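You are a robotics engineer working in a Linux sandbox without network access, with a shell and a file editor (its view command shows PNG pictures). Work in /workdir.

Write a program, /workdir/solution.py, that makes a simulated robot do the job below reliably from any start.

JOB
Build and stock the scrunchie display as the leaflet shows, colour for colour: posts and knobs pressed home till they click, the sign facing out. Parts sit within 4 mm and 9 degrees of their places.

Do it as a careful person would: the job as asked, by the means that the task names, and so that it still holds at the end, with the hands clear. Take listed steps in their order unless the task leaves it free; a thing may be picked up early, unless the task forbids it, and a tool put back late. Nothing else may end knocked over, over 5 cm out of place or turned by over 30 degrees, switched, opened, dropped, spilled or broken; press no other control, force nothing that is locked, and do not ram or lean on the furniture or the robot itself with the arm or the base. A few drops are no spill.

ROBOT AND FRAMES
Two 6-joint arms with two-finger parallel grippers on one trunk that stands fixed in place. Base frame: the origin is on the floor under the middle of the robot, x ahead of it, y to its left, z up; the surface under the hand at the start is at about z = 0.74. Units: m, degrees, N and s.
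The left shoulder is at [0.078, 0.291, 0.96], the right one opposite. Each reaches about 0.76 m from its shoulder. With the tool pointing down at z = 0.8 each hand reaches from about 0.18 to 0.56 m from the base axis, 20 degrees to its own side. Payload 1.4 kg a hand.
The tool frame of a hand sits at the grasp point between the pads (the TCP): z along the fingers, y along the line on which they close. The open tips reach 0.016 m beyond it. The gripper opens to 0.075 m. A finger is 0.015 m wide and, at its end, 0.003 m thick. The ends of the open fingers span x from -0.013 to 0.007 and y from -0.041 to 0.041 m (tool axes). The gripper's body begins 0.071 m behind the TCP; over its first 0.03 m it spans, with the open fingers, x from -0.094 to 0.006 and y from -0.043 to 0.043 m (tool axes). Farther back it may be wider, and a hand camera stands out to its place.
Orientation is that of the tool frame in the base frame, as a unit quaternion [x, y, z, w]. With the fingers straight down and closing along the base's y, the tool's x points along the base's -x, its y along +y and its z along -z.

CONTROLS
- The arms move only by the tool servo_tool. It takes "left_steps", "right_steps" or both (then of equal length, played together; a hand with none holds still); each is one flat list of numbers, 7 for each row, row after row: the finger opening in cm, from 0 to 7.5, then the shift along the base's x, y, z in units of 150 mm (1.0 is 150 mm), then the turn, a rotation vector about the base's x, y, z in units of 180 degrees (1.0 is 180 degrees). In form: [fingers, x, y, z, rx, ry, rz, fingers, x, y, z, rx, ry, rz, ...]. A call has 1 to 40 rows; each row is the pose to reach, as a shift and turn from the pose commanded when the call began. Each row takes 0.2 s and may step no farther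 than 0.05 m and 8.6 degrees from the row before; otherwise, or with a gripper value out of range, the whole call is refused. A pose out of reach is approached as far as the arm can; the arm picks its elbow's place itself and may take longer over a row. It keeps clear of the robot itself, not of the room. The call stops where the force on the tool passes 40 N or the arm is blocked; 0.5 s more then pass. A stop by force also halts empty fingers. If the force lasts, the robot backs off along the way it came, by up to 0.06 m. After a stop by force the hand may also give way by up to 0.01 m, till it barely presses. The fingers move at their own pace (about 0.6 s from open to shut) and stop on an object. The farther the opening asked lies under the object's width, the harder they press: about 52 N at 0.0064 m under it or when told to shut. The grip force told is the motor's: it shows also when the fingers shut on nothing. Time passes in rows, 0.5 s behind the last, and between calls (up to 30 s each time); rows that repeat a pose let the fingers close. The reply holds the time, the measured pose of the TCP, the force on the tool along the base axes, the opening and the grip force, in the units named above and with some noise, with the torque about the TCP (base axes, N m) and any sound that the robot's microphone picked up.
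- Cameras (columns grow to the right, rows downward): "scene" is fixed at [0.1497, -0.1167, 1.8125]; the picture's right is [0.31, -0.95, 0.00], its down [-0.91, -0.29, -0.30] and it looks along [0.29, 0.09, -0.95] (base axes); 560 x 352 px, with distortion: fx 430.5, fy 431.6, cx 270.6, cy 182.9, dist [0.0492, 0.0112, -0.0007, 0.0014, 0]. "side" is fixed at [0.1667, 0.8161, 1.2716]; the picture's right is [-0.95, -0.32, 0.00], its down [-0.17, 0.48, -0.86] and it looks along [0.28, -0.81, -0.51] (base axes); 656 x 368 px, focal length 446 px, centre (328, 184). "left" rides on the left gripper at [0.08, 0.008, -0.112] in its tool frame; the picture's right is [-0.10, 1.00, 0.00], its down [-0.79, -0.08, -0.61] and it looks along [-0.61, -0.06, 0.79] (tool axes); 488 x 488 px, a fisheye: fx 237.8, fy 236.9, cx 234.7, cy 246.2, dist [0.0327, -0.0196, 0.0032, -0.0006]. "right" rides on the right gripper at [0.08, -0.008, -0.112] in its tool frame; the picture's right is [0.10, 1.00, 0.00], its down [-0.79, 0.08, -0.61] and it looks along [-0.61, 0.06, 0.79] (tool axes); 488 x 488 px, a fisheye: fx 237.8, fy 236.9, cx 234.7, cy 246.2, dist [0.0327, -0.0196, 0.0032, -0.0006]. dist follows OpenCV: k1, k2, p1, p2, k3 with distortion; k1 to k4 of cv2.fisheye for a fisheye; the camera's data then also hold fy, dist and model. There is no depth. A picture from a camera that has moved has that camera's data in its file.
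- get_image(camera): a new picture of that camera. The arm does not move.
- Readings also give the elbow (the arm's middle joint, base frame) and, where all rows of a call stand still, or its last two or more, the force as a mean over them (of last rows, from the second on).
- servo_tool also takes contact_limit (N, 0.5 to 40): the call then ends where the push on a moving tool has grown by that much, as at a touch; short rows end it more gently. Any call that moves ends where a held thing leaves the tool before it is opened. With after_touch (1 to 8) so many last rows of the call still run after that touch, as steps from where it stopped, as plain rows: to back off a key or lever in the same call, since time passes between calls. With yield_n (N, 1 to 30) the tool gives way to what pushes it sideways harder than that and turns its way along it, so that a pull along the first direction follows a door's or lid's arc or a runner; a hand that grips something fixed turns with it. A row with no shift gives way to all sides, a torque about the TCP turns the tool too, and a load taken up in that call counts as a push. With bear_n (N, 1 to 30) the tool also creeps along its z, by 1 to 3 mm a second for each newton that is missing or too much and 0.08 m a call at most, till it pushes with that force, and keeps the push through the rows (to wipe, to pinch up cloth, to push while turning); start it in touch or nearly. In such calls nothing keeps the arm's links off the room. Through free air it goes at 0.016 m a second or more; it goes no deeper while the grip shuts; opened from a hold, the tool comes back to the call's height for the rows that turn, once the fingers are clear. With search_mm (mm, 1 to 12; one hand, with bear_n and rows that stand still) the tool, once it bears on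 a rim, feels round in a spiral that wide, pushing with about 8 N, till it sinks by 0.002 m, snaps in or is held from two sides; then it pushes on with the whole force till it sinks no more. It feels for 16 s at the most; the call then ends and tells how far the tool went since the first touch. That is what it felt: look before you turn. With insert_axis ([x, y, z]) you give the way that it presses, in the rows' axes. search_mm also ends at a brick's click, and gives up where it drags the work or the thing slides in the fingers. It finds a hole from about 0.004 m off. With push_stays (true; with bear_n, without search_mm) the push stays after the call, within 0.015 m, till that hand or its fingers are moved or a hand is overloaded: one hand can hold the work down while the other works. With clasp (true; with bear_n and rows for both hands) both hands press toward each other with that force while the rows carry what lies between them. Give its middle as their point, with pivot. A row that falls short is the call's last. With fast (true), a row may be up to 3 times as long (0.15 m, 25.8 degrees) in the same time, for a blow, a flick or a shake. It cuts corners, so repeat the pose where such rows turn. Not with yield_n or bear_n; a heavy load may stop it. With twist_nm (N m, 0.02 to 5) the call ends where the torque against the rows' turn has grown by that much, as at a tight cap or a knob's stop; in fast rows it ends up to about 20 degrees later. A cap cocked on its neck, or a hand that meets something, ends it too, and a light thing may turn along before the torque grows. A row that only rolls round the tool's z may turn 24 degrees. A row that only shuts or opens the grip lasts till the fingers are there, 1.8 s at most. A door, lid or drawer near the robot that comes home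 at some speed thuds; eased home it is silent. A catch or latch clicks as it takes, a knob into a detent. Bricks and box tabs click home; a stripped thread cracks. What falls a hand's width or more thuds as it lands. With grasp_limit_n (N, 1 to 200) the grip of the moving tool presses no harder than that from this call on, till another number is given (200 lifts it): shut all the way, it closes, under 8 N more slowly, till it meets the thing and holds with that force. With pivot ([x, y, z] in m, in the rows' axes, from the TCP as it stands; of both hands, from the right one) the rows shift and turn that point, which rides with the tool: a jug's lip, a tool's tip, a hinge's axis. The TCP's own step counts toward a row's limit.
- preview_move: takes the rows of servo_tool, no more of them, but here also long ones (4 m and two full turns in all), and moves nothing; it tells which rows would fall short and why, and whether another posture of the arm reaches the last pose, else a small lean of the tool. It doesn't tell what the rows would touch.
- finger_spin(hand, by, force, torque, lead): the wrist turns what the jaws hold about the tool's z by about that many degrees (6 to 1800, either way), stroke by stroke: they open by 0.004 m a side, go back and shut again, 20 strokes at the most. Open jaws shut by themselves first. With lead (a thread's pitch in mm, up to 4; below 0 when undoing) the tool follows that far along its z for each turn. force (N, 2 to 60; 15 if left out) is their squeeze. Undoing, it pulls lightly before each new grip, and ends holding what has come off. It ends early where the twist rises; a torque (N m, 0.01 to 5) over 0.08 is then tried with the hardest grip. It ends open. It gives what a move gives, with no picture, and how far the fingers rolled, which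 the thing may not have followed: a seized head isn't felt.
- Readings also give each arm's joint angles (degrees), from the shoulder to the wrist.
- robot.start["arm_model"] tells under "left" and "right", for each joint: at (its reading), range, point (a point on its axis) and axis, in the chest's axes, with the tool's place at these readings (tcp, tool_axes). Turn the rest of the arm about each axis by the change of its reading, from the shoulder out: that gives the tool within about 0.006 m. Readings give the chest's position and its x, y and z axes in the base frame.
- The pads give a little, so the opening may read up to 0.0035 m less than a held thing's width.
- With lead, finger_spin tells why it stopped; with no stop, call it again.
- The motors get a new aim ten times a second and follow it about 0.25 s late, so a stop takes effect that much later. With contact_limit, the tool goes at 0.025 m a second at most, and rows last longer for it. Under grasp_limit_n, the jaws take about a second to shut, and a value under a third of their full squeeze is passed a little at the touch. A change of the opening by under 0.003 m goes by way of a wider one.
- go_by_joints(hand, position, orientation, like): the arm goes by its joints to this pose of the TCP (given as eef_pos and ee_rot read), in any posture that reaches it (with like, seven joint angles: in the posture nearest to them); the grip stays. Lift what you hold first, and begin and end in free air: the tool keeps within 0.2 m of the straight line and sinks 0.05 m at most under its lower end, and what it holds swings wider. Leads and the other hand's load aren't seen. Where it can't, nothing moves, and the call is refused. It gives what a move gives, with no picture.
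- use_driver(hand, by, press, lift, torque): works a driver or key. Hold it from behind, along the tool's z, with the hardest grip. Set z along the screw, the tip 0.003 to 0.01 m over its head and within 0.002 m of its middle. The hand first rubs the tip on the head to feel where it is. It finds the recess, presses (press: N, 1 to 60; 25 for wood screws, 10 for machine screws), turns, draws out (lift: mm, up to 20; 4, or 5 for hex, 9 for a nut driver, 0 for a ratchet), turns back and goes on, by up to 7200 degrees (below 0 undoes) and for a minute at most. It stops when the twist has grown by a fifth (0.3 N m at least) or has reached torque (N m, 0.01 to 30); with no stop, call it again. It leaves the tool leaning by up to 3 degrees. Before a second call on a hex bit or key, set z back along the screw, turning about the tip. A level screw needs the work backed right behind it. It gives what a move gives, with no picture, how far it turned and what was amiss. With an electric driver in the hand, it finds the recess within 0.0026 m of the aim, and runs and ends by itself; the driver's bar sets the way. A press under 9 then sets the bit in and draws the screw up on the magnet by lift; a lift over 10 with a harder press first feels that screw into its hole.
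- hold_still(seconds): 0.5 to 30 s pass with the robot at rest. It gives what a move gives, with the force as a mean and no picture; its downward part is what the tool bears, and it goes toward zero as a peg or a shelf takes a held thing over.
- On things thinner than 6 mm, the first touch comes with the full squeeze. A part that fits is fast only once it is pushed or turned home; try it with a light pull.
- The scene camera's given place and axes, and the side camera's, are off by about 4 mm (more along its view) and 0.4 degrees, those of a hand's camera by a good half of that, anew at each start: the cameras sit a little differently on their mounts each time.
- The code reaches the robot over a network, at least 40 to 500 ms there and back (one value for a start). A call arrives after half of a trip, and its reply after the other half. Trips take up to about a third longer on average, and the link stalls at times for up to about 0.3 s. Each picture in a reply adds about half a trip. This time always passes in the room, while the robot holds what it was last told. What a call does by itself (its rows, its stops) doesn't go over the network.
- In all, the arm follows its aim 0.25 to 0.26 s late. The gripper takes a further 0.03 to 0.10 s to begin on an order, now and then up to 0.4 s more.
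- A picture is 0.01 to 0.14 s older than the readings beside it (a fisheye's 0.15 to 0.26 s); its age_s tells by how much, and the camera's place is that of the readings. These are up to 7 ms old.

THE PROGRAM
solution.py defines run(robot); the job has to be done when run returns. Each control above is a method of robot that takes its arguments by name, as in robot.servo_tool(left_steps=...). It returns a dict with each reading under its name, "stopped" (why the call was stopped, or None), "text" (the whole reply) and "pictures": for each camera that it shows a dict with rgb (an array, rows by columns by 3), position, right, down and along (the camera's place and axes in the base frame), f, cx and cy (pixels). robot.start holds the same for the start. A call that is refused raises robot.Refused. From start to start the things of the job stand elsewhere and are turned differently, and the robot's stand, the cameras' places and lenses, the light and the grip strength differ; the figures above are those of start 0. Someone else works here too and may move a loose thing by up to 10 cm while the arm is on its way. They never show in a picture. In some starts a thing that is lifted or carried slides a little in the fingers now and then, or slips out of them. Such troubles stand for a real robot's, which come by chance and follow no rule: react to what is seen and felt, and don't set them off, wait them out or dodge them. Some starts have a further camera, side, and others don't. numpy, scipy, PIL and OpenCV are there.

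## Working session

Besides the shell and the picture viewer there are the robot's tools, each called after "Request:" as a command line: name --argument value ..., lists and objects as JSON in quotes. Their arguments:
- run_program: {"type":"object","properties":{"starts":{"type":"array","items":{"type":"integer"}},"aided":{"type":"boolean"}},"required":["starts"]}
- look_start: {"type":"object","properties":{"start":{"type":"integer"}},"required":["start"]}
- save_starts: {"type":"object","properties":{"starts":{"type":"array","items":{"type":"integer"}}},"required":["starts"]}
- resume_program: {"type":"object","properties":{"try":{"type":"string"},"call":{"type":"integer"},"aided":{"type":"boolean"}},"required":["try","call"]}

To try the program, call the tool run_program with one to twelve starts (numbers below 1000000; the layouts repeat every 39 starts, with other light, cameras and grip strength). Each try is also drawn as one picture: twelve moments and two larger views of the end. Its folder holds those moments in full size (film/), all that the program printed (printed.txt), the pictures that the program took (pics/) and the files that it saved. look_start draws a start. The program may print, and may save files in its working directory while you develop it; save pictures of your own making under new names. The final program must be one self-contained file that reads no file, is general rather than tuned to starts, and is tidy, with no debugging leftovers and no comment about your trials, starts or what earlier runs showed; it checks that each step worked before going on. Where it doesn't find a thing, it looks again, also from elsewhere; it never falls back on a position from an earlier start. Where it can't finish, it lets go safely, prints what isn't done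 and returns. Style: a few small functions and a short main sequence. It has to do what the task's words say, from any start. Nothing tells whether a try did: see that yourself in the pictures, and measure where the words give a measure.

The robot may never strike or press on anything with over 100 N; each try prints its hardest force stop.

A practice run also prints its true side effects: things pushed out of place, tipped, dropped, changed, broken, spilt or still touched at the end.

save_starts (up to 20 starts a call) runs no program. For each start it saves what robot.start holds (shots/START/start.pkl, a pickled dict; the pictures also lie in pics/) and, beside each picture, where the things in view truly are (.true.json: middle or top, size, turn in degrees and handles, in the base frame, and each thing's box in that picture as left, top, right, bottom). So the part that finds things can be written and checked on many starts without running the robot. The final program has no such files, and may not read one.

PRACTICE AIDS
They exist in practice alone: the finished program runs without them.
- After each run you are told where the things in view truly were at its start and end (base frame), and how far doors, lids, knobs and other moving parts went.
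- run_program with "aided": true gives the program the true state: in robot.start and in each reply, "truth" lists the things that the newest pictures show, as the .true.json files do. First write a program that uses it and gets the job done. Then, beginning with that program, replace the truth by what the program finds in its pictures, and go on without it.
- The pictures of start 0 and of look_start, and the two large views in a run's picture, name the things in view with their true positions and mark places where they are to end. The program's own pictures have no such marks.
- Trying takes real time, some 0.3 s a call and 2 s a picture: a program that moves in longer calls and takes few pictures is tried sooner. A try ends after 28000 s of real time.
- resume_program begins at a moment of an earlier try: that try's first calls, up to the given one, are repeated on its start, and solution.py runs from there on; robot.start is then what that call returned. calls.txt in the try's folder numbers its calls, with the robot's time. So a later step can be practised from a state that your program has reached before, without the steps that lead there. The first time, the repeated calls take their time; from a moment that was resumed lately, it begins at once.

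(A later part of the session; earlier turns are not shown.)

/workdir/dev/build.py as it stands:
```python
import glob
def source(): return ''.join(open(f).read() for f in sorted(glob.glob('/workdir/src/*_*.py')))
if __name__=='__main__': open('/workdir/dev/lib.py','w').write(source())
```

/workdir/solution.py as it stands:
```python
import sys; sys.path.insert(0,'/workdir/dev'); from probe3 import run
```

```bash
cd /workdir; echo "import sys; sys.path.insert(0,'/workdir/dev'); from full import run" > solution.py; cd dev; python build.py; cd ..; sed -n 1,620p dev/lib.py
```

```text
import re
from collections import namedtuple
from itertools import permutations, product

import cv2
import numpy as np
from scipy.ndimage import gaussian_filter1d
from scipy.spatial.transform import Rotation

HANDS, WIDEST = {"left": 1, "right": -1}, 0.075
X, Y, Z = np.eye(3)

# Measures of the parts (m). Every thing has its own frame, with z up when it stands as it should.
TABLE_Z, MAT_Z, PLINTH_Z = 0.740, 0.752, 0.780
MAT_HALF = np.array([0.29, 0.361, 0.006])
PLINTH_HALF = np.array([0.125, 0.055, 0.014])
HOLE_X = {"short": -0.08, "tall": 0.0, "medium": 0.08}
HOLE_Y, HOLE_R = 0.016, 0.006
SLOT_Y, SLOT_HALF = -0.0373, np.array([0.046, 0.003, 0.0])
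RACK_HALF = np.array([0.085, 0.018, 0.01])
SIGN_HALF = np.array([0.045, 0.0025, 0.0225])
HOLDER_HALF, SIGN_SUNK = np.array([0.027, 0.012, 0.008]), 0.0105
POST_LENGTH = {"short": 0.072, "medium": 0.0915, "tall": 0.111}
POST_R, TENON_R, TENON, PEG_R, PEG = 0.008, 0.0057, 0.018, 0.004, 0.009
RING_R, RING_TUBE, RING_HALF = 0.0262, 0.009, 0.0097
KNOB_R, KNOB_HALF = 0.0135, 0.012
HALF_SIZES = {"mat": MAT_HALF, "plinth": PLINTH_HALF, "rack": RACK_HALF, "sign": SIGN_HALF, "holder": HOLDER_HALF,
              "ring": np.array([RING_R, RING_R, RING_HALF]), "knob": np.array([KNOB_R, KNOB_R, KNOB_HALF])}
PARTS = ("post", "ring", "knob", "sign")


# ---------------------------------------------------------------- poses and cameras

def unit(v):
    return v / (np.linalg.norm(v, axis=-1, keepdims=True) + 1e-12)


def turn(axis, degrees):
    """Rotation matrices; axis and angle may be stacks."""
    angle = np.radians(np.asarray(degrees, float))[..., None, None]
    k = np.cross(np.eye(3), axis[..., None, :])
    return np.eye(3) + np.sin(angle) * k + (1 - np.cos(angle)) * (k @ k)


def pose(position=(0, 0, 0), rotation=np.eye(3)):
    """4 x 4 poses; position and rotation may be stacks."""
    position = np.asarray(position, float)
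    out = np.zeros(np.broadcast_shapes(position.shape[:-1], rotation.shape[:-2]) + (4, 4))
    out[..., :3, :3], out[..., :3, 3], out[..., 3, 3] = rotation, position, 1
    return out


def place(frame, points):
    return np.asarray(points, float) @ np.swapaxes(frame[..., :3, :3], -1, -2) + (
        frame[..., None, :3, 3] if frame.ndim > 2 else frame[:3, 3])


def inverse(frame):
    return np.linalg.inv(frame)


def nudged(frame, twist):
    """The pose shifted by twist[:3] and turned about its own origin by twist[3:], in the outer axes."""
    spin = turn(unit(twist[..., 3:]), np.degrees(np.linalg.norm(twist[..., 3:], axis=-1)))
    return pose(frame[..., :3, 3] + twist[..., :3], spin @ frame[..., :3, :3])


def twist_between(a, b):
    return np.r_[b[:3, 3] - a[:3, 3], Rotation.from_matrix(b[:3, :3] @ a[:3, :3].T).as_rotvec()]


def shifted(frame, shift):
    return pose(shift) @ frame


def apart(a, b):
    return np.linalg.norm(a[:3, 3] - b[:3, 3])


def camera_pose(picture):
    axes = np.array([picture["right"], picture["down"], picture["along"]], float).T
    return pose(picture["position"], Rotation.from_matrix(axes).as_matrix())


def project(picture, camera, points):
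    """Pixels of points, for a picture taken from the pose camera."""
    x, y, z = np.moveaxis((points - camera[:3, 3]) @ camera[:3, :3], -1, 0)
    k = picture.get("dist", np.zeros(5))
    if picture.get("model") == "fisheye":
        r = np.hypot(x, y) + 1e-12
        angle = np.minimum(np.arctan2(r, z), 1.7)
        scale = angle * np.polyval([k[3], k[2], k[1], k[0], 1], angle ** 2) / r
        u, v = x * scale, y * scale
    else:
        x, y = x / np.maximum(z, 1e-3), y / np.maximum(z, 1e-3)
        r2 = np.minimum(x * x + y * y, 1.5)
        scale = np.polyval([k[4], k[1], k[0], 1], r2)
        u = x * scale + 2 * k[2] * x * y + k[3] * (r2 + 2 * x * x)
        v = y * scale + 2 * k[3] * x * y + k[2] * (r2 + 2 * y * y)
    return np.stack([picture["f"] * u + picture["cx"], picture.get("fy", picture["f"]) * v + picture["cy"]], -1)


def sample(image, pixels, outside=0):
    pixels = np.clip(pixels, -9, 9999).astype(np.float32)
    return cv2.remap(image, pixels[..., 0], pixels[..., 1], cv2.INTER_LINEAR, borderValue=outside)


def cover(mask, pixels):
    cv2.fillConvexPoly(mask, cv2.convexHull(pixels.round().astype(np.int32)), 1)


# ---------------------------------------------------------------- the arms' kinematics

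UPPER_ARM, FOREARM, ELBOW_BEND = 0.264, 0.2523, 13.76
WRIST_LINK, TCP_FROM_WRIST = 0.074, np.array([0.044, 0.0, 0.1663])
HAND_CENTRE = np.array([-0.035, 0.0, -0.1])
JOINT_LOW = np.array([-148, -88, ELBOW_BEND, -88, 2, -118])
JOINT_HIGH = np.array([173, 118, 175, 88, 178, 118])
FRICTION = np.array([0.13, 0.42, 0.38, 0.38, 0.24, 0.22])
STIFFNESS = np.radians([80, 80, 80, 10, 10, 10])
STAND_CENTRE, STAND_HALF = np.array([0.044, 0, 0.827]), np.array([0.12, 0.435, 0.03])
STAND = pose(STAND_CENTRE), STAND_HALF, False


def behind_stand(points, camera):
    """Whether the robot's stand, which overhangs the table, hides these points."""
    (front, _, top), (x, _, z) = STAND_CENTRE + STAND_HALF, np.moveaxis(points, -1, 0)
    return x + np.clip((top - z) / (camera[..., 2, 3] - z), 0, 1) * (camera[..., 0, 3] - x) < front


def arm_base(side):
    return np.array([0.06, 0.3 * side, 0.96])


def forward(side, joints):
    """Tool poses for joint angles (degrees), with a point on each joint's axis and that axis."""
    chain = [(0 * X, -side * Z, 0), (0.02 * X, Y, 0), (UPPER_ARM * Z, Y, ELBOW_BEND), (FOREARM * Z, Y, -ELBOW_BEND),
             (WRIST_LINK * Z, -side * X, 90), (0 * X, -side * Z, 0)]
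    frame, points, axes = pose(arm_base(side)), [], []
    for k, (link, axis, zero) in enumerate(chain):
        frame = frame @ pose(link, turn(axis, joints[..., k] - zero))
        points.append(frame[..., :3, 3])
        axes.append(frame[..., :3, :3] @ axis)
    return frame @ pose(TCP_FROM_WRIST), np.stack(points, -2), np.stack(axes, -2)


def joints_for(side, tool):
    """Joint angles for tool poses, and the degrees to spare at the tightest joint (negative: out of reach)."""
    rotation = tool[..., :3, :3]
    wrist = tool[..., :3, 3] - rotation @ TCP_FROM_WRIST - arm_base(side)
    heading = np.degrees(np.arctan2(wrist[..., 1], wrist[..., 0]))
    local = turn(Z, -heading) @ rotation
    pitch = np.arctan2(local[..., 0, 2], local[..., 2, 2]) % (2 * np.pi)
    lean = np.degrees(np.arcsin(np.clip(-local[..., 1, 2], -1, 1)))
    roll = np.degrees(np.arctan2(local[..., 1, 0], local[..., 1, 1]))
    out = np.hypot(wrist[..., 0], wrist[..., 1]) - 0.02 - WRIST_LINK * np.sin(pitch)
    up = wrist[..., 2] - WRIST_LINK * np.cos(pitch)
    cosine = (out ** 2 + up ** 2 - UPPER_ARM ** 2 - FOREARM ** 2) / (2 * UPPER_ARM * FOREARM)
    bend = np.arccos(np.clip(cosine, -1, 1))
    shoulder = np.degrees(np.arctan2(out, up) - np.arctan2(FOREARM * np.sin(bend), UPPER_ARM + FOREARM * np.cos(bend)))
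    elbow = np.degrees(bend) + ELBOW_BEND
    joints = np.stack([-side * heading, shoulder, elbow, np.degrees(pitch) - shoulder - elbow,
                       90 - side * lean, -side * roll], -1)
    return joints, spare_of(joints) - 50 * np.maximum(cosine - 1, 0)


def spare_of(joints):
    """Degrees left to the nearest limit; a nearly straight elbow counts as one."""
    spare = np.minimum(joints - JOINT_LOW, JOINT_HIGH - joints)
    return np.minimum(spare.min(-1), (joints[..., 2] - ELBOW_BEND) / 2 - 5)


def tool_rotation(yaw, tilt):
    """Fingers down, leaning forward by tilt, with the camera behind them when looking along yaw."""
    return turn(Z, yaw) @ turn(Y, 180 - np.asarray(tilt, float))


# ---------------------------------------------------------------- outlines of the things

# How the logarithm of R, G and B changes from the inside of an edge to its outside.
ANY, BRIGHTER, WARMER = np.zeros(3), np.ones(3) / 3, np.array([3.0, -1.8, -1.2])
FINGER_FRONT = np.array([[0.0076, 0.0018, 0.0121], [0.0076, 0.0064, -0.0141], [0.0076, 0.0204, -0.0477]])
FINGER_BACK = np.array([[-0.0179, 0, 0], [-0.038, 0, -0.032]])
FINGER_ROOT = np.array([[0.007, 0.027, -0.062], [0.007, -0.002, -0.062], [-0.005, 0, 0.016]])


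def edge(points, along, outward, cue, slack=0.0):
    """Rows of: point, direction along the edge, outward direction, colour cue, looseness of the model."""
    return np.hstack([np.broadcast_to(part, (len(points), np.size(part) if np.ndim(part) < 2 else 3))
                      for part in (points, along, outward, cue, slack)])


def line(a, b, outward, cue, step, slack=0.0):
    count = max(1, round(np.linalg.norm(b - a) / step))
    return edge(a + (np.arange(count)[:, None] + 0.5) / count * (b - a), unit(b - a), outward, cue, slack)


def spokes(count):
    return turn(Z, np.arange(count) * 360 / count) @ X


def rectangle(centre, half, step, cue_for):
    """The four sides of a level rectangle; cue_for(a point of a side, its outward direction) gives the cue."""
    sides = [(centre + out * half, np.cross(Z, out) * half, out) for out in (X, -X, Y, -Y)]
    return [line(mid - arm, mid + arm, out, cue_for(mid, out), step) for mid, arm, out in sides]


def mat_outline(eye):
    rows = np.vstack(rectangle(0 * Z, MAT_HALF, 0.008, lambda mid, out: WARMER))
    rows[:, 2] = np.where(np.sum((eye - rows[:, :3]) * rows[:, 6:9], 1) > 0, -1, 1) * MAT_HALF[2]
    return [rows[(rows[:, 6] < 0.5) | (abs(rows[:, 1]) > 0.27)]]


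def block_outline(half, eye):
    """The top of a wooden block: warmer than the mat behind it, brighter than its own sides."""
    return rectangle(half * Z, half, 0.005, lambda mid, out: -BRIGHTER if (eye - mid) @ out > 0 else -WARMER)


def plinth_outline(eye, open_holes, open_slot):
    top, ring = PLINTH_HALF * Z, spokes(12)
    rows = block_outline(PLINTH_HALF, eye)
    rows += [edge(top + [HOLE_X[name], HOLE_Y, 0] + HOLE_R * ring, np.cross(Z, ring), ring, BRIGHTER)
             for name in open_holes]
    return rows + rectangle(top + SLOT_Y * Y, SLOT_HALF, 0.004, lambda mid, out: BRIGHTER) * open_slot


def rod_outline(low, high, radius, eye, step):
    across = unit(np.cross(Z, eye))
    return [line(low * Z + out * radius, high * Z + out * radius, out, ANY, step) for out in (across, -across)]


def rim_outline(height, radius, eye, end):
    """The half of a rod's upper (end 1) or lower (end -1) rim that shows against the background."""
    ring = spokes(16)
    ring = ring[ring @ unit(eye * [1, 1, 0]) * end * np.sign(eye[2] - height) < -0.3]
    return [edge(height * Z + radius * ring, np.cross(Z, ring), ring, ANY, 0.0003)]


def post_outline(length, eye, free_tenon):
    """A post's origin is the middle of the shoulder above its tenon."""
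    top = length - TENON
    rows = rod_outline(0.002, top - PEG - 0.002, POST_R, eye, 0.003) + rod_outline(top - 0.004, top, PEG_R, eye, 0.002)
    rows += rim_outline(top - 0.0005, PEG_R, eye, 1) + rim_outline(0, POST_R, eye, -1)
    if free_tenon:
        rows += rod_outline(-TENON + 0.002, -0.006, TENON_R, eye, 0.002) + rim_outline(-TENON + 0.001, TENON_R, eye, -1)
    return rows


def ring_outline(eye):
    ring = spokes(48)
    core, along = ring * (RING_R - RING_TUBE), np.cross(Z, ring)
    out = unit(np.cross(along, eye - core))
    out *= np.sign(np.sum(out * ring, 1))[:, None]
    return [edge(core + out * [RING_TUBE, RING_TUBE, RING_HALF + 0.0005], along, out, ANY, 0.0011)]


def knob_outline(eye):
    view = unit(eye)
    side = unit(np.cross(view, X + 0.01 * Y))
    out = spokes(40)[:, :2] @ [side, np.cross(view, side)]
    points = KNOB_R * (out + view * KNOB_R / np.linalg.norm(eye))
    return [edge(points, np.cross(view, out), out, ANY, 0.0002)[abs(points[:, 2]) < KNOB_HALF - 0.002]]


def sign_outline(eye, sunk):
    """The edges between a face that shows and one that does not; sunk is how much of the foot is hidden."""
    rows = []
    for a, b in ((X, Y), (X, Z), (Y, Z)):
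        arm = np.cross(a, b) * SIGN_HALF
        for face, other in [(i * a, j * b) for i in (1, -1) for j in (1, -1)]:
            mid = (face + other) * SIGN_HALF
            if ((eye - mid) @ face > 0) != ((eye - mid) @ other > 0):
                rows.append(line(mid - arm, mid + arm, face + other, ANY, 0.003))
    return [part[part[:, 2] >= sunk - SIGN_HALF[2]] for part in rows]


def finger_outline(opening):
    rows = []
    for side in (1, -1):
        tip, knee, hip = (FINGER_FRONT + Y * opening / 2) * [1, side, 1]
        back = (FINGER_BACK + Y * opening / 2) * [1, side, 1]
        rows += [line(tip, knee, side * Y, BRIGHTER, 0.003), line(knee, hip, side * Y, BRIGHTER, 0.003),
                 line(*back, -side * Y, BRIGHTER, 0.005), line(tip - side * 0.0015 * Y, tip, X + Z, BRIGHTER, 0.0005)]
    return rows


# ---------------------------------------------------------------- matching outlines with a picture

def find_edges(picture, hidden, pixels, normals, cues, reach):
    """Colour steps along the normal of each pixel: their distances from it, and how well each fits the cue (0 to 1)."""
    steps = np.arange(-reach - 3, reach + 4)
    rays = pixels[:, None] + steps[:, None] * normals[:, None]
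    across, rgb = normals[:, None, ::-1] * [1, -1], picture["rgb"].astype(np.float32)
    colour = sum(sample(rgb, rays + k * across) for k in (-1, 0, 1)) / 3
    size = np.linalg.norm(gaussian_filter1d(colour, 0.8, axis=1, order=1), axis=2)
    slope = gaussian_filter1d(np.log(colour + 12), 1.0, axis=1, order=1)
    grey = slope.mean(2)
    fit = np.where(cues.any(1)[:, None], np.einsum("nsc,nc->ns", slope, cues),
                   np.hypot(0.6 * grey, 2.5 * np.linalg.norm(slope - grey[..., None], axis=2)))
    before, here, after = size[:, :-2], size[:, 1:-1], size[:, 2:]
    distance = steps[1:-1] + 0.5 * (before - after) / np.minimum(before - 2 * here + after, -1e-6)
    clear = cv2.dilate(sample(hidden, rays, 1), np.ones((1, 5)))[:, 1:-1] == 0
    peak = (here > before) & (here >= after) & clear
    return np.where(peak, distance, 0), np.clip((fit[:, 1:-1] - 0.02) / 0.08, 0, 1) * peak, clear[:, reach + 2]


def settle(jacobian, covariance, distance, strength, floor, step, narrowing):
    """Pairs edge points with colour steps, from the prior's range down to the pixel.
    Returns the evidence (vector and information matrix) and how well each point is matched."""
    leeway = narrowing * np.sqrt(np.sum(jacobian @ covariance * jacobian, 1))
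    for share in (1.2, 0.9, 0.7, 0.5, 0.35, 0.25, 0.17, 0.12, 0.08, 0.04, 0, 0):
        sigma = np.hypot(share * leeway, floor)
        near = strength * np.exp(-0.5 * ((distance - (jacobian @ step)[:, None]) / sigma[:, None]) ** 2)
        total = near.sum(1)
        support = total / (total + 0.15)
        target, weight = np.sum(near * distance, 1) / (total + 1e-9), support / (2.5 * sigma ** 2)
        evidence, information = jacobian.T @ (weight * target), jacobian.T @ (jacobian * weight[:, None])
        step = np.linalg.solve(np.eye(len(step)) + covariance @ information, covariance @ evidence)
    return evidence, information, support


class Belief:
    """One Gaussian over named blocks of unknowns."""
< truncated lines 324-340 >
... deviation for each unknown, or a matrix whose rows are independent ways to be off."""
        ways = np.diag(sd) if np.ndim(sd) == 1 else sd
        self.covariance[np.ix_(self.index[name], self.index[name])] += ways.T @ ways

    def forget(self, name):
        keep = np.setdiff1d(np.arange(len(self.mean)), self.index.pop(name))
        self.mean, self.covariance = self.mean[keep], self.covariance[np.ix_(keep, keep)]
        self.index = {key: np.searchsorted(keep, rows) for key, rows in self.index.items()}

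    def gain(self, rows, information):
        prior = self.covariance[np.ix_(rows, rows)]
        return self.covariance[:, rows] @ np.linalg.inv(np.eye(len(rows)) + information @ prior)


def spread(shift, lift=0.0, spin=0.0, tip=0.0):
    """Deviations of a pose: level shift and lift (m), spin about z and tip (degrees)."""
    return np.r_[shift, shift, lift, np.radians([tip, tip, spin])]


# ---------------------------------------------------------------- what the robot knows

class Thing:
    """A part or fixture. Its pose is counted from its parent: the arm or the thing that holds it, else the base."""

    def __init__(self, kind, label, half):
        self.kind, self.label, self.half = kind, label, half
        self.frame, self.parent = None, None
        self.sure = self.support = self.in_view = 0.0
        self.maybe_lying = kind == "knob"

    @property
    def held(self):
        return isinstance(self.parent, Arm)

    @property
    def fitted(self):
        return isinstance(self.parent, Thing) and self.parent.kind == "plinth"

    def solid(self, frame):
        """The thing as a box or a cylinder: its pose, half sizes and whether it is round."""
        if self.kind == "post":
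            half = POST_LENGTH[self.label] / 2
            return frame @ pose((half - TENON) * Z), np.array([POST_R, POST_R, half]), True
        return frame, self.half, self.kind in ("ring", "knob")

    def corners(self, frame):
        frame, half, is_round = self.solid(frame)
        level = spokes(12) if is_round else np.array([X + Y, X - Y, Y - X, -X - Y])
        return place(frame, np.vstack([level + Z, level - Z]) * half)


class Arm:
    """An arm's readings, and where its tool and camera truly are, by the errors estimated so far."""

    def __init__(self, name, belief, start):
        self.name, self.side, self.belief = name, HANDS[name], belief
        self.joints, self.play, self.grip = None, np.zeros(6), WIDEST
        self.read(start)
        self.command, self.mount = self.read_tool, inverse(self.read_tool) @ camera_pose(start["pictures"][name])
        errors = {"zero": np.radians([1.2, 1.2, 1.5, 3, 2.5, 3]), "sag": np.radians([0, 1.5, 1.5, 4, 4, 4]),
                  "backlash": np.radians([0.15] * 6), "base": spread(0.012, 0.008, 0, 0.9), "wobble": np.zeros(6),
                  "tool": spread(0.0015, 0.002, 0.3, 0.3), "mount": spread(0.003, 0.003, 0.25, 0.25)}
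        for key, sd in errors.items():
            belief.restart((name, key), sd)

    def read(self, reply):
        self.opening = reply[self.name + "_width"]
        self.read_tool = pose(reply[self.name + "_eef_pos"], Rotation.from_quat(reply[self.name + "_ee_rot"]).as_matrix())
        joints = joints_for(self.side, self.read_tool)[0]
        self.play, self.joints = self.play if self.joints is None else self.play_at(joints), joints

    def play_at(self, joints):
        """On which side of its backlash each joint will rest (-1 to 1) at these readings."""
        change = joints - self.joints
        return np.clip(self.play + np.sign(change) * np.maximum(abs(change) - 0.1, 0) / 0.2, -1, 1)

    def error(self, key):
        return self.belief[self.name, key]

    def joint_terms(self, joints):
        """The factors by which each kind of error turns the joints away from their readings."""
        tool, points, axes = forward(self.side, joints)
        weight = -np.cross(axes, place(tool, [HAND_CENTRE]) - points)[..., 2]
        return {"zero": 1, "sag": weight, "backlash": self.play_at(joints)}

    def offsets(self, joints):
        return np.degrees(sum(self.error(key) * factor for key, factor in self.joint_terms(joints).items()))

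    def frames(self):
        """What stands before and after the ideal arm: its displaced mounting, and its displaced fingers."""
        base = pose(arm_base(self.side))
        return nudged(base, self.error("base")) @ inverse(base), nudged(pose(), self.error("tool"))

    def tools_at(self, joints):
        before, after = self.frames()
        return nudged(before @ forward(self.side, joints + self.offsets(joints))[0] @ after, self.error("wobble"))

    def joints_for(self, tools):
        """The readings at which the tool truly has these poses, and the degrees that the joints have to spare."""
        before, after = self.frames()
        true, spare = joints_for(self.side, inverse(before) @ nudged(tools, -self.error("wobble")) @ inverse(after))
        joints = true - self.offsets(true - self.offsets(true))
        return joints, np.minimum(spare + 1, spare_of(joints))

    def tool(self):
        return self.tools_at(self.joints)

    def camera(self):
        return self.tool() @ nudged(self.mount, self.error("mount"))

    def tool_terms(self):
        """How each block of unknowns shifts and turns the tool."""
        tool, points, axes = forward(self.side, self.joints + self.offsets(self.joints))
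        jacobian = np.hstack([np.cross(axes, tool[:3, 3] - points), axes]).T
        terms = {key: jacobian * factor for key, factor in self.joint_terms(self.joints).items()}
        terms.update(base=np.eye(6), tool=np.kron(np.eye(2), tool[:3, :3]), wobble=np.eye(6))
        terms["base"][:3, 3:] = np.cross(np.eye(3), tool[:3, 3] - arm_base(self.side)).T
        return {(self.name, key): block for key, block in terms.items()}


class World:
    """The poses of the things and the errors of the arms and cameras, estimated together from the pictures."""

    def __init__(self, robot):
        self.robot, self.things, self.belief = robot, [], Belief()
        self.clicked, self.grasps_tried = False, []
        self.arms = {name: Arm(name, self.belief, robot.start) for name in HANDS}
        self.belief.restart("scene", spread(0.005, 0.007, 0.5, 0.5))

    def call(self, control, **arguments):
        reply = getattr(self.robot, control)(**arguments)
        for sound in re.findall("snap|pop", str(reply.get("heard"))):
            self.clicked = sound == "snap"
        if "left_eef_pos" in reply:
            for arm in self.arms.values():
                arm.read(reply)
        return reply

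    def add(self, kind, frame, sd, label=None, parent=None, half=None):
        thing = Thing(kind, label, HALF_SIZES.get(kind, half))
        self.things.append(thing)
        self.belief.restart((thing, "swell"), [1.0])
        self.put(thing, frame, sd, parent)
        return thing

    def put(self, thing, frame, sd, parent=None):
        thing.frame, thing.parent = frame, parent
        self.belief.restart(thing, np.zeros(6))
        self.belief.loosen(thing, sd)

    def remove(self, thing):
        self.things.remove(thing)
        self.belief.forget(thing)
        self.belief.forget((thing, "swell"))

    def own_pose(self, thing):
        return nudged(thing.frame, self.belief[thing])

    def where(self, thing):
        """The pose in the base frame of a thing, or of an arm's tool."""
        if isinstance(thing, Thing):
            return self.where(thing.parent) @ self.own_pose(thing)
        return thing.tool() if thing else pose()

    def load(self, arm):
        return next((thing for thing in self.things if thing.parent is arm), None)

    def all(self, kind, label=None):
        return [thing for thing in self.things if thing.kind == kind and label in (None, thing.label)]

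    def one(self, kind, label=None):
        return self.all(kind, label)[0]

    def outline(self, thing, eye):
        if thing.kind == "plinth":
            filled = [post.label for post in self.all("post") if post.fitted]
            return plinth_outline(eye, [name for name in HOLE_X if name not in filled],
                                  not any(sign.fitted for sign in self.all("sign")))
        if thing.kind == "post":
            return post_outline(POST_LENGTH[thing.label], eye, thing.held)
        if thing.kind == "sign":
            return sign_outline(eye, 0 if thing.held else 0.012)
        if thing.kind == "rack":
            return block_outline(RACK_HALF, eye)
        return {"mat": mat_outline, "ring": ring_outline, "knob": knob_outline}[thing.kind](eye)

    def camera(self, name, picture):
        """Where the camera truly stood for this picture, which must be from the present moment."""
        return self.arms[name].camera() if name in HANDS else nudged(camera_pose(picture), self.belief[name])

    def hidden(self, name, picture, with_fingers=True):
        """The pixels outside the lens's circle or behind the robot."""
        mask = np.zeros(picture["rgb"].shape[:2], np.float32)
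        if name in HANDS:
            rows, columns = np.indices(mask.shape)
            mask[np.hypot(columns - picture["cx"], rows - picture["cy"]) > 1.09 * picture["f"]] = 1
            arm = self.arms[name]
            camera, half = inverse(arm.tool()) @ arm.camera(), arm.opening / 2
            finger = np.vstack([FINGER_FRONT, FINGER_BACK, FINGER_ROOT]) + half * Y
            shapes = [np.array([[x, y, z] for x, z in ((0.007, -0.062), (-0.01, -0.16), (-0.05, -0.07))
                                for y in (-half - 0.025, half + 0.025)])]
            for shape in shapes + [finger, finger * [1, -1, 1]] * with_fingers:
                cover(mask, project(picture, camera, shape))
        else:
            ball = 0.06 * np.vstack([spokes(8), Z, -Z])
            for arm in self.arms.values():
                links = np.vstack([forward(arm.side, arm.joints)[1][:5], place(arm.tool(), [-0.1 * Z - 0.03 * X, -0.03 * Z]),
                                   arm.camera()[:3, 3]])
                for link in zip(links, links[1:]):
                    cover(mask, project(picture, camera_pose(picture), np.vstack([end + ball for end in link])))
        return cv2.dilate(mask, np.ones((3, 3)))

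    def masks(self, name, picture, things):
        """For each of these things, the pixels in which the robot or another thing may stand before it."""
        camera, robot = self.camera(name, picture), self.hidden(name, picture)
        corners = {thing: thing.corners(self.where(thing)) for thing in self.things}
        depths = {thing: np.linalg.norm(points - camera[:3, 3], axis=1) for thing, points in corners.items()}
        shapes = {thing: project(picture, camera, points) for thing, points in corners.items()
                  if thing.kind in PARTS and np.min((points - camera[:3, 3]) @ camera[:3, 2]) > 0}
        masks = [robot.copy() if thing else self.hidden(name, picture, False) for thing in things]
        for thing, mask in zip(things, masks):
            for other, shape in shapes.items():
                if other is not thing and (depths[other].mean() < depths[thing].max() if thing else other.held):
                    cover(mask, shape)
        return masks

    def edge_terms(self, name, picture, thing):
        """For a thing's edge points (thing None: the fingers): pixels, normals, colour cues, looseness and,
        for each block of unknowns, how it moves the points along their normals."""
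        camera, arm = self.camera(name, picture), self.arms.get(name)
        frame = self.where(thing or arm)
        rows = np.vstack(self.outline(thing, place(inverse(frame), camera[:3, 3])) if thing
                         else finger_outline(arm.opening))
        points = place(frame, rows[:, :3])
        pixels = project(picture, camera, points)
        slopes = np.stack([project(picture, camera, points + 1e-5 * axis) - pixels for axis in (X, Y, Z)], 1) / 1e-5
        along, outward = (np.einsum("ni,nij->nj", rows[:, k:k + 3] @ frame[:3, :3].T, slopes) for k in (3, 6))
        normals = unit(along[:, ::-1] * [1, -1])
        normals *= np.sign(np.sum(normals * outward, 1))[:, None]
        pull = np.einsum("nij,nj->ni", slopes, normals)
        pixels[behind_stand(points, camera)] = -99

        def about(origin, axes=pose()):
            return np.hstack([pull, np.cross(points - origin[:3, 3], pull)]) @ np.kron(np.eye(2), axes[:3, :3])

        terms = {(name, "mount"): -about(camera, arm.tool())} if arm else {name: -about(camera)}
        if thing:
            terms[thing, "swell"] = np.hypot(0.3, 0.0002 * np.linalg.norm(pull, axis=1))[:, None]
            terms[thing] = about(frame, self.where(thing.parent))
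            if isinstance(thing.parent, Thing):
                terms[thing.parent] = about(self.where(thing.parent))
            if arm and not thing.held:
                terms.update({key: -about(arm.tool()) @ block for key, block in arm.tool_terms().items()})
        return pixels, normals, rows[:, 9:12], np.hypot(0.7, rows[:, 12] * np.linalg.norm(pull, axis=1)), terms

    def match(self, name, picture, things):
        """Updates all the estimates from one picture of these things (None among them: the fingers)."""
        for thing in filter(None, things):
            self.belief.restart((thing, "swell"), [1.0])
        belief, start = self.belief, self.belief.mean.copy()
        for narrowing in (1.0, 0.06):
            found = []
            for thing, mask in zip(things, self.masks(name, picture, things)):
                pixels, normals, cues, floor, terms = self.edge_terms(name, picture, thing)
                jacobian = np.zeros((len(pixels), len(belief.mean)))
                for key, block in terms.items():
                    jacobian[:, belief.index[key]] = block
                distance, strength, clear = find_edges(picture, mask, pixels, normals, cues, 30)
                done = jacobian @ (belief.mean - start) - (terms[thing, "swell"] @ belief[thing, "swell"] if thing else 0)
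                found.append((jacobian, distance + done[:, None], strength, floor, clear))
            jacobian, distance, strength, floor, clear = map(np.concatenate, zip(*found))
            columns = np.flatnonzero(jacobian.any(0))
            evidence, information, support = settle(jacobian[:, columns], belief.covariance[np.ix_(columns, columns)],
                                                    distance, strength, floor, (belief.mean - start)[columns], narrowing)
            gain = belief.gain(columns, information)
            belief.mean = start + gain @ evidence
        belief.covariance = belief.covariance - gain @ information @ belief.covariance[columns]
        belief.covariance = (belief.covariance + belief.covariance.T) / 2
        cuts = np.cumsum([len(part[0]) for part in found])[:-1]
        for thing, share, shows in zip(things, np.split(support, cuts), np.split(clear, cuts)):
            if thing:
```

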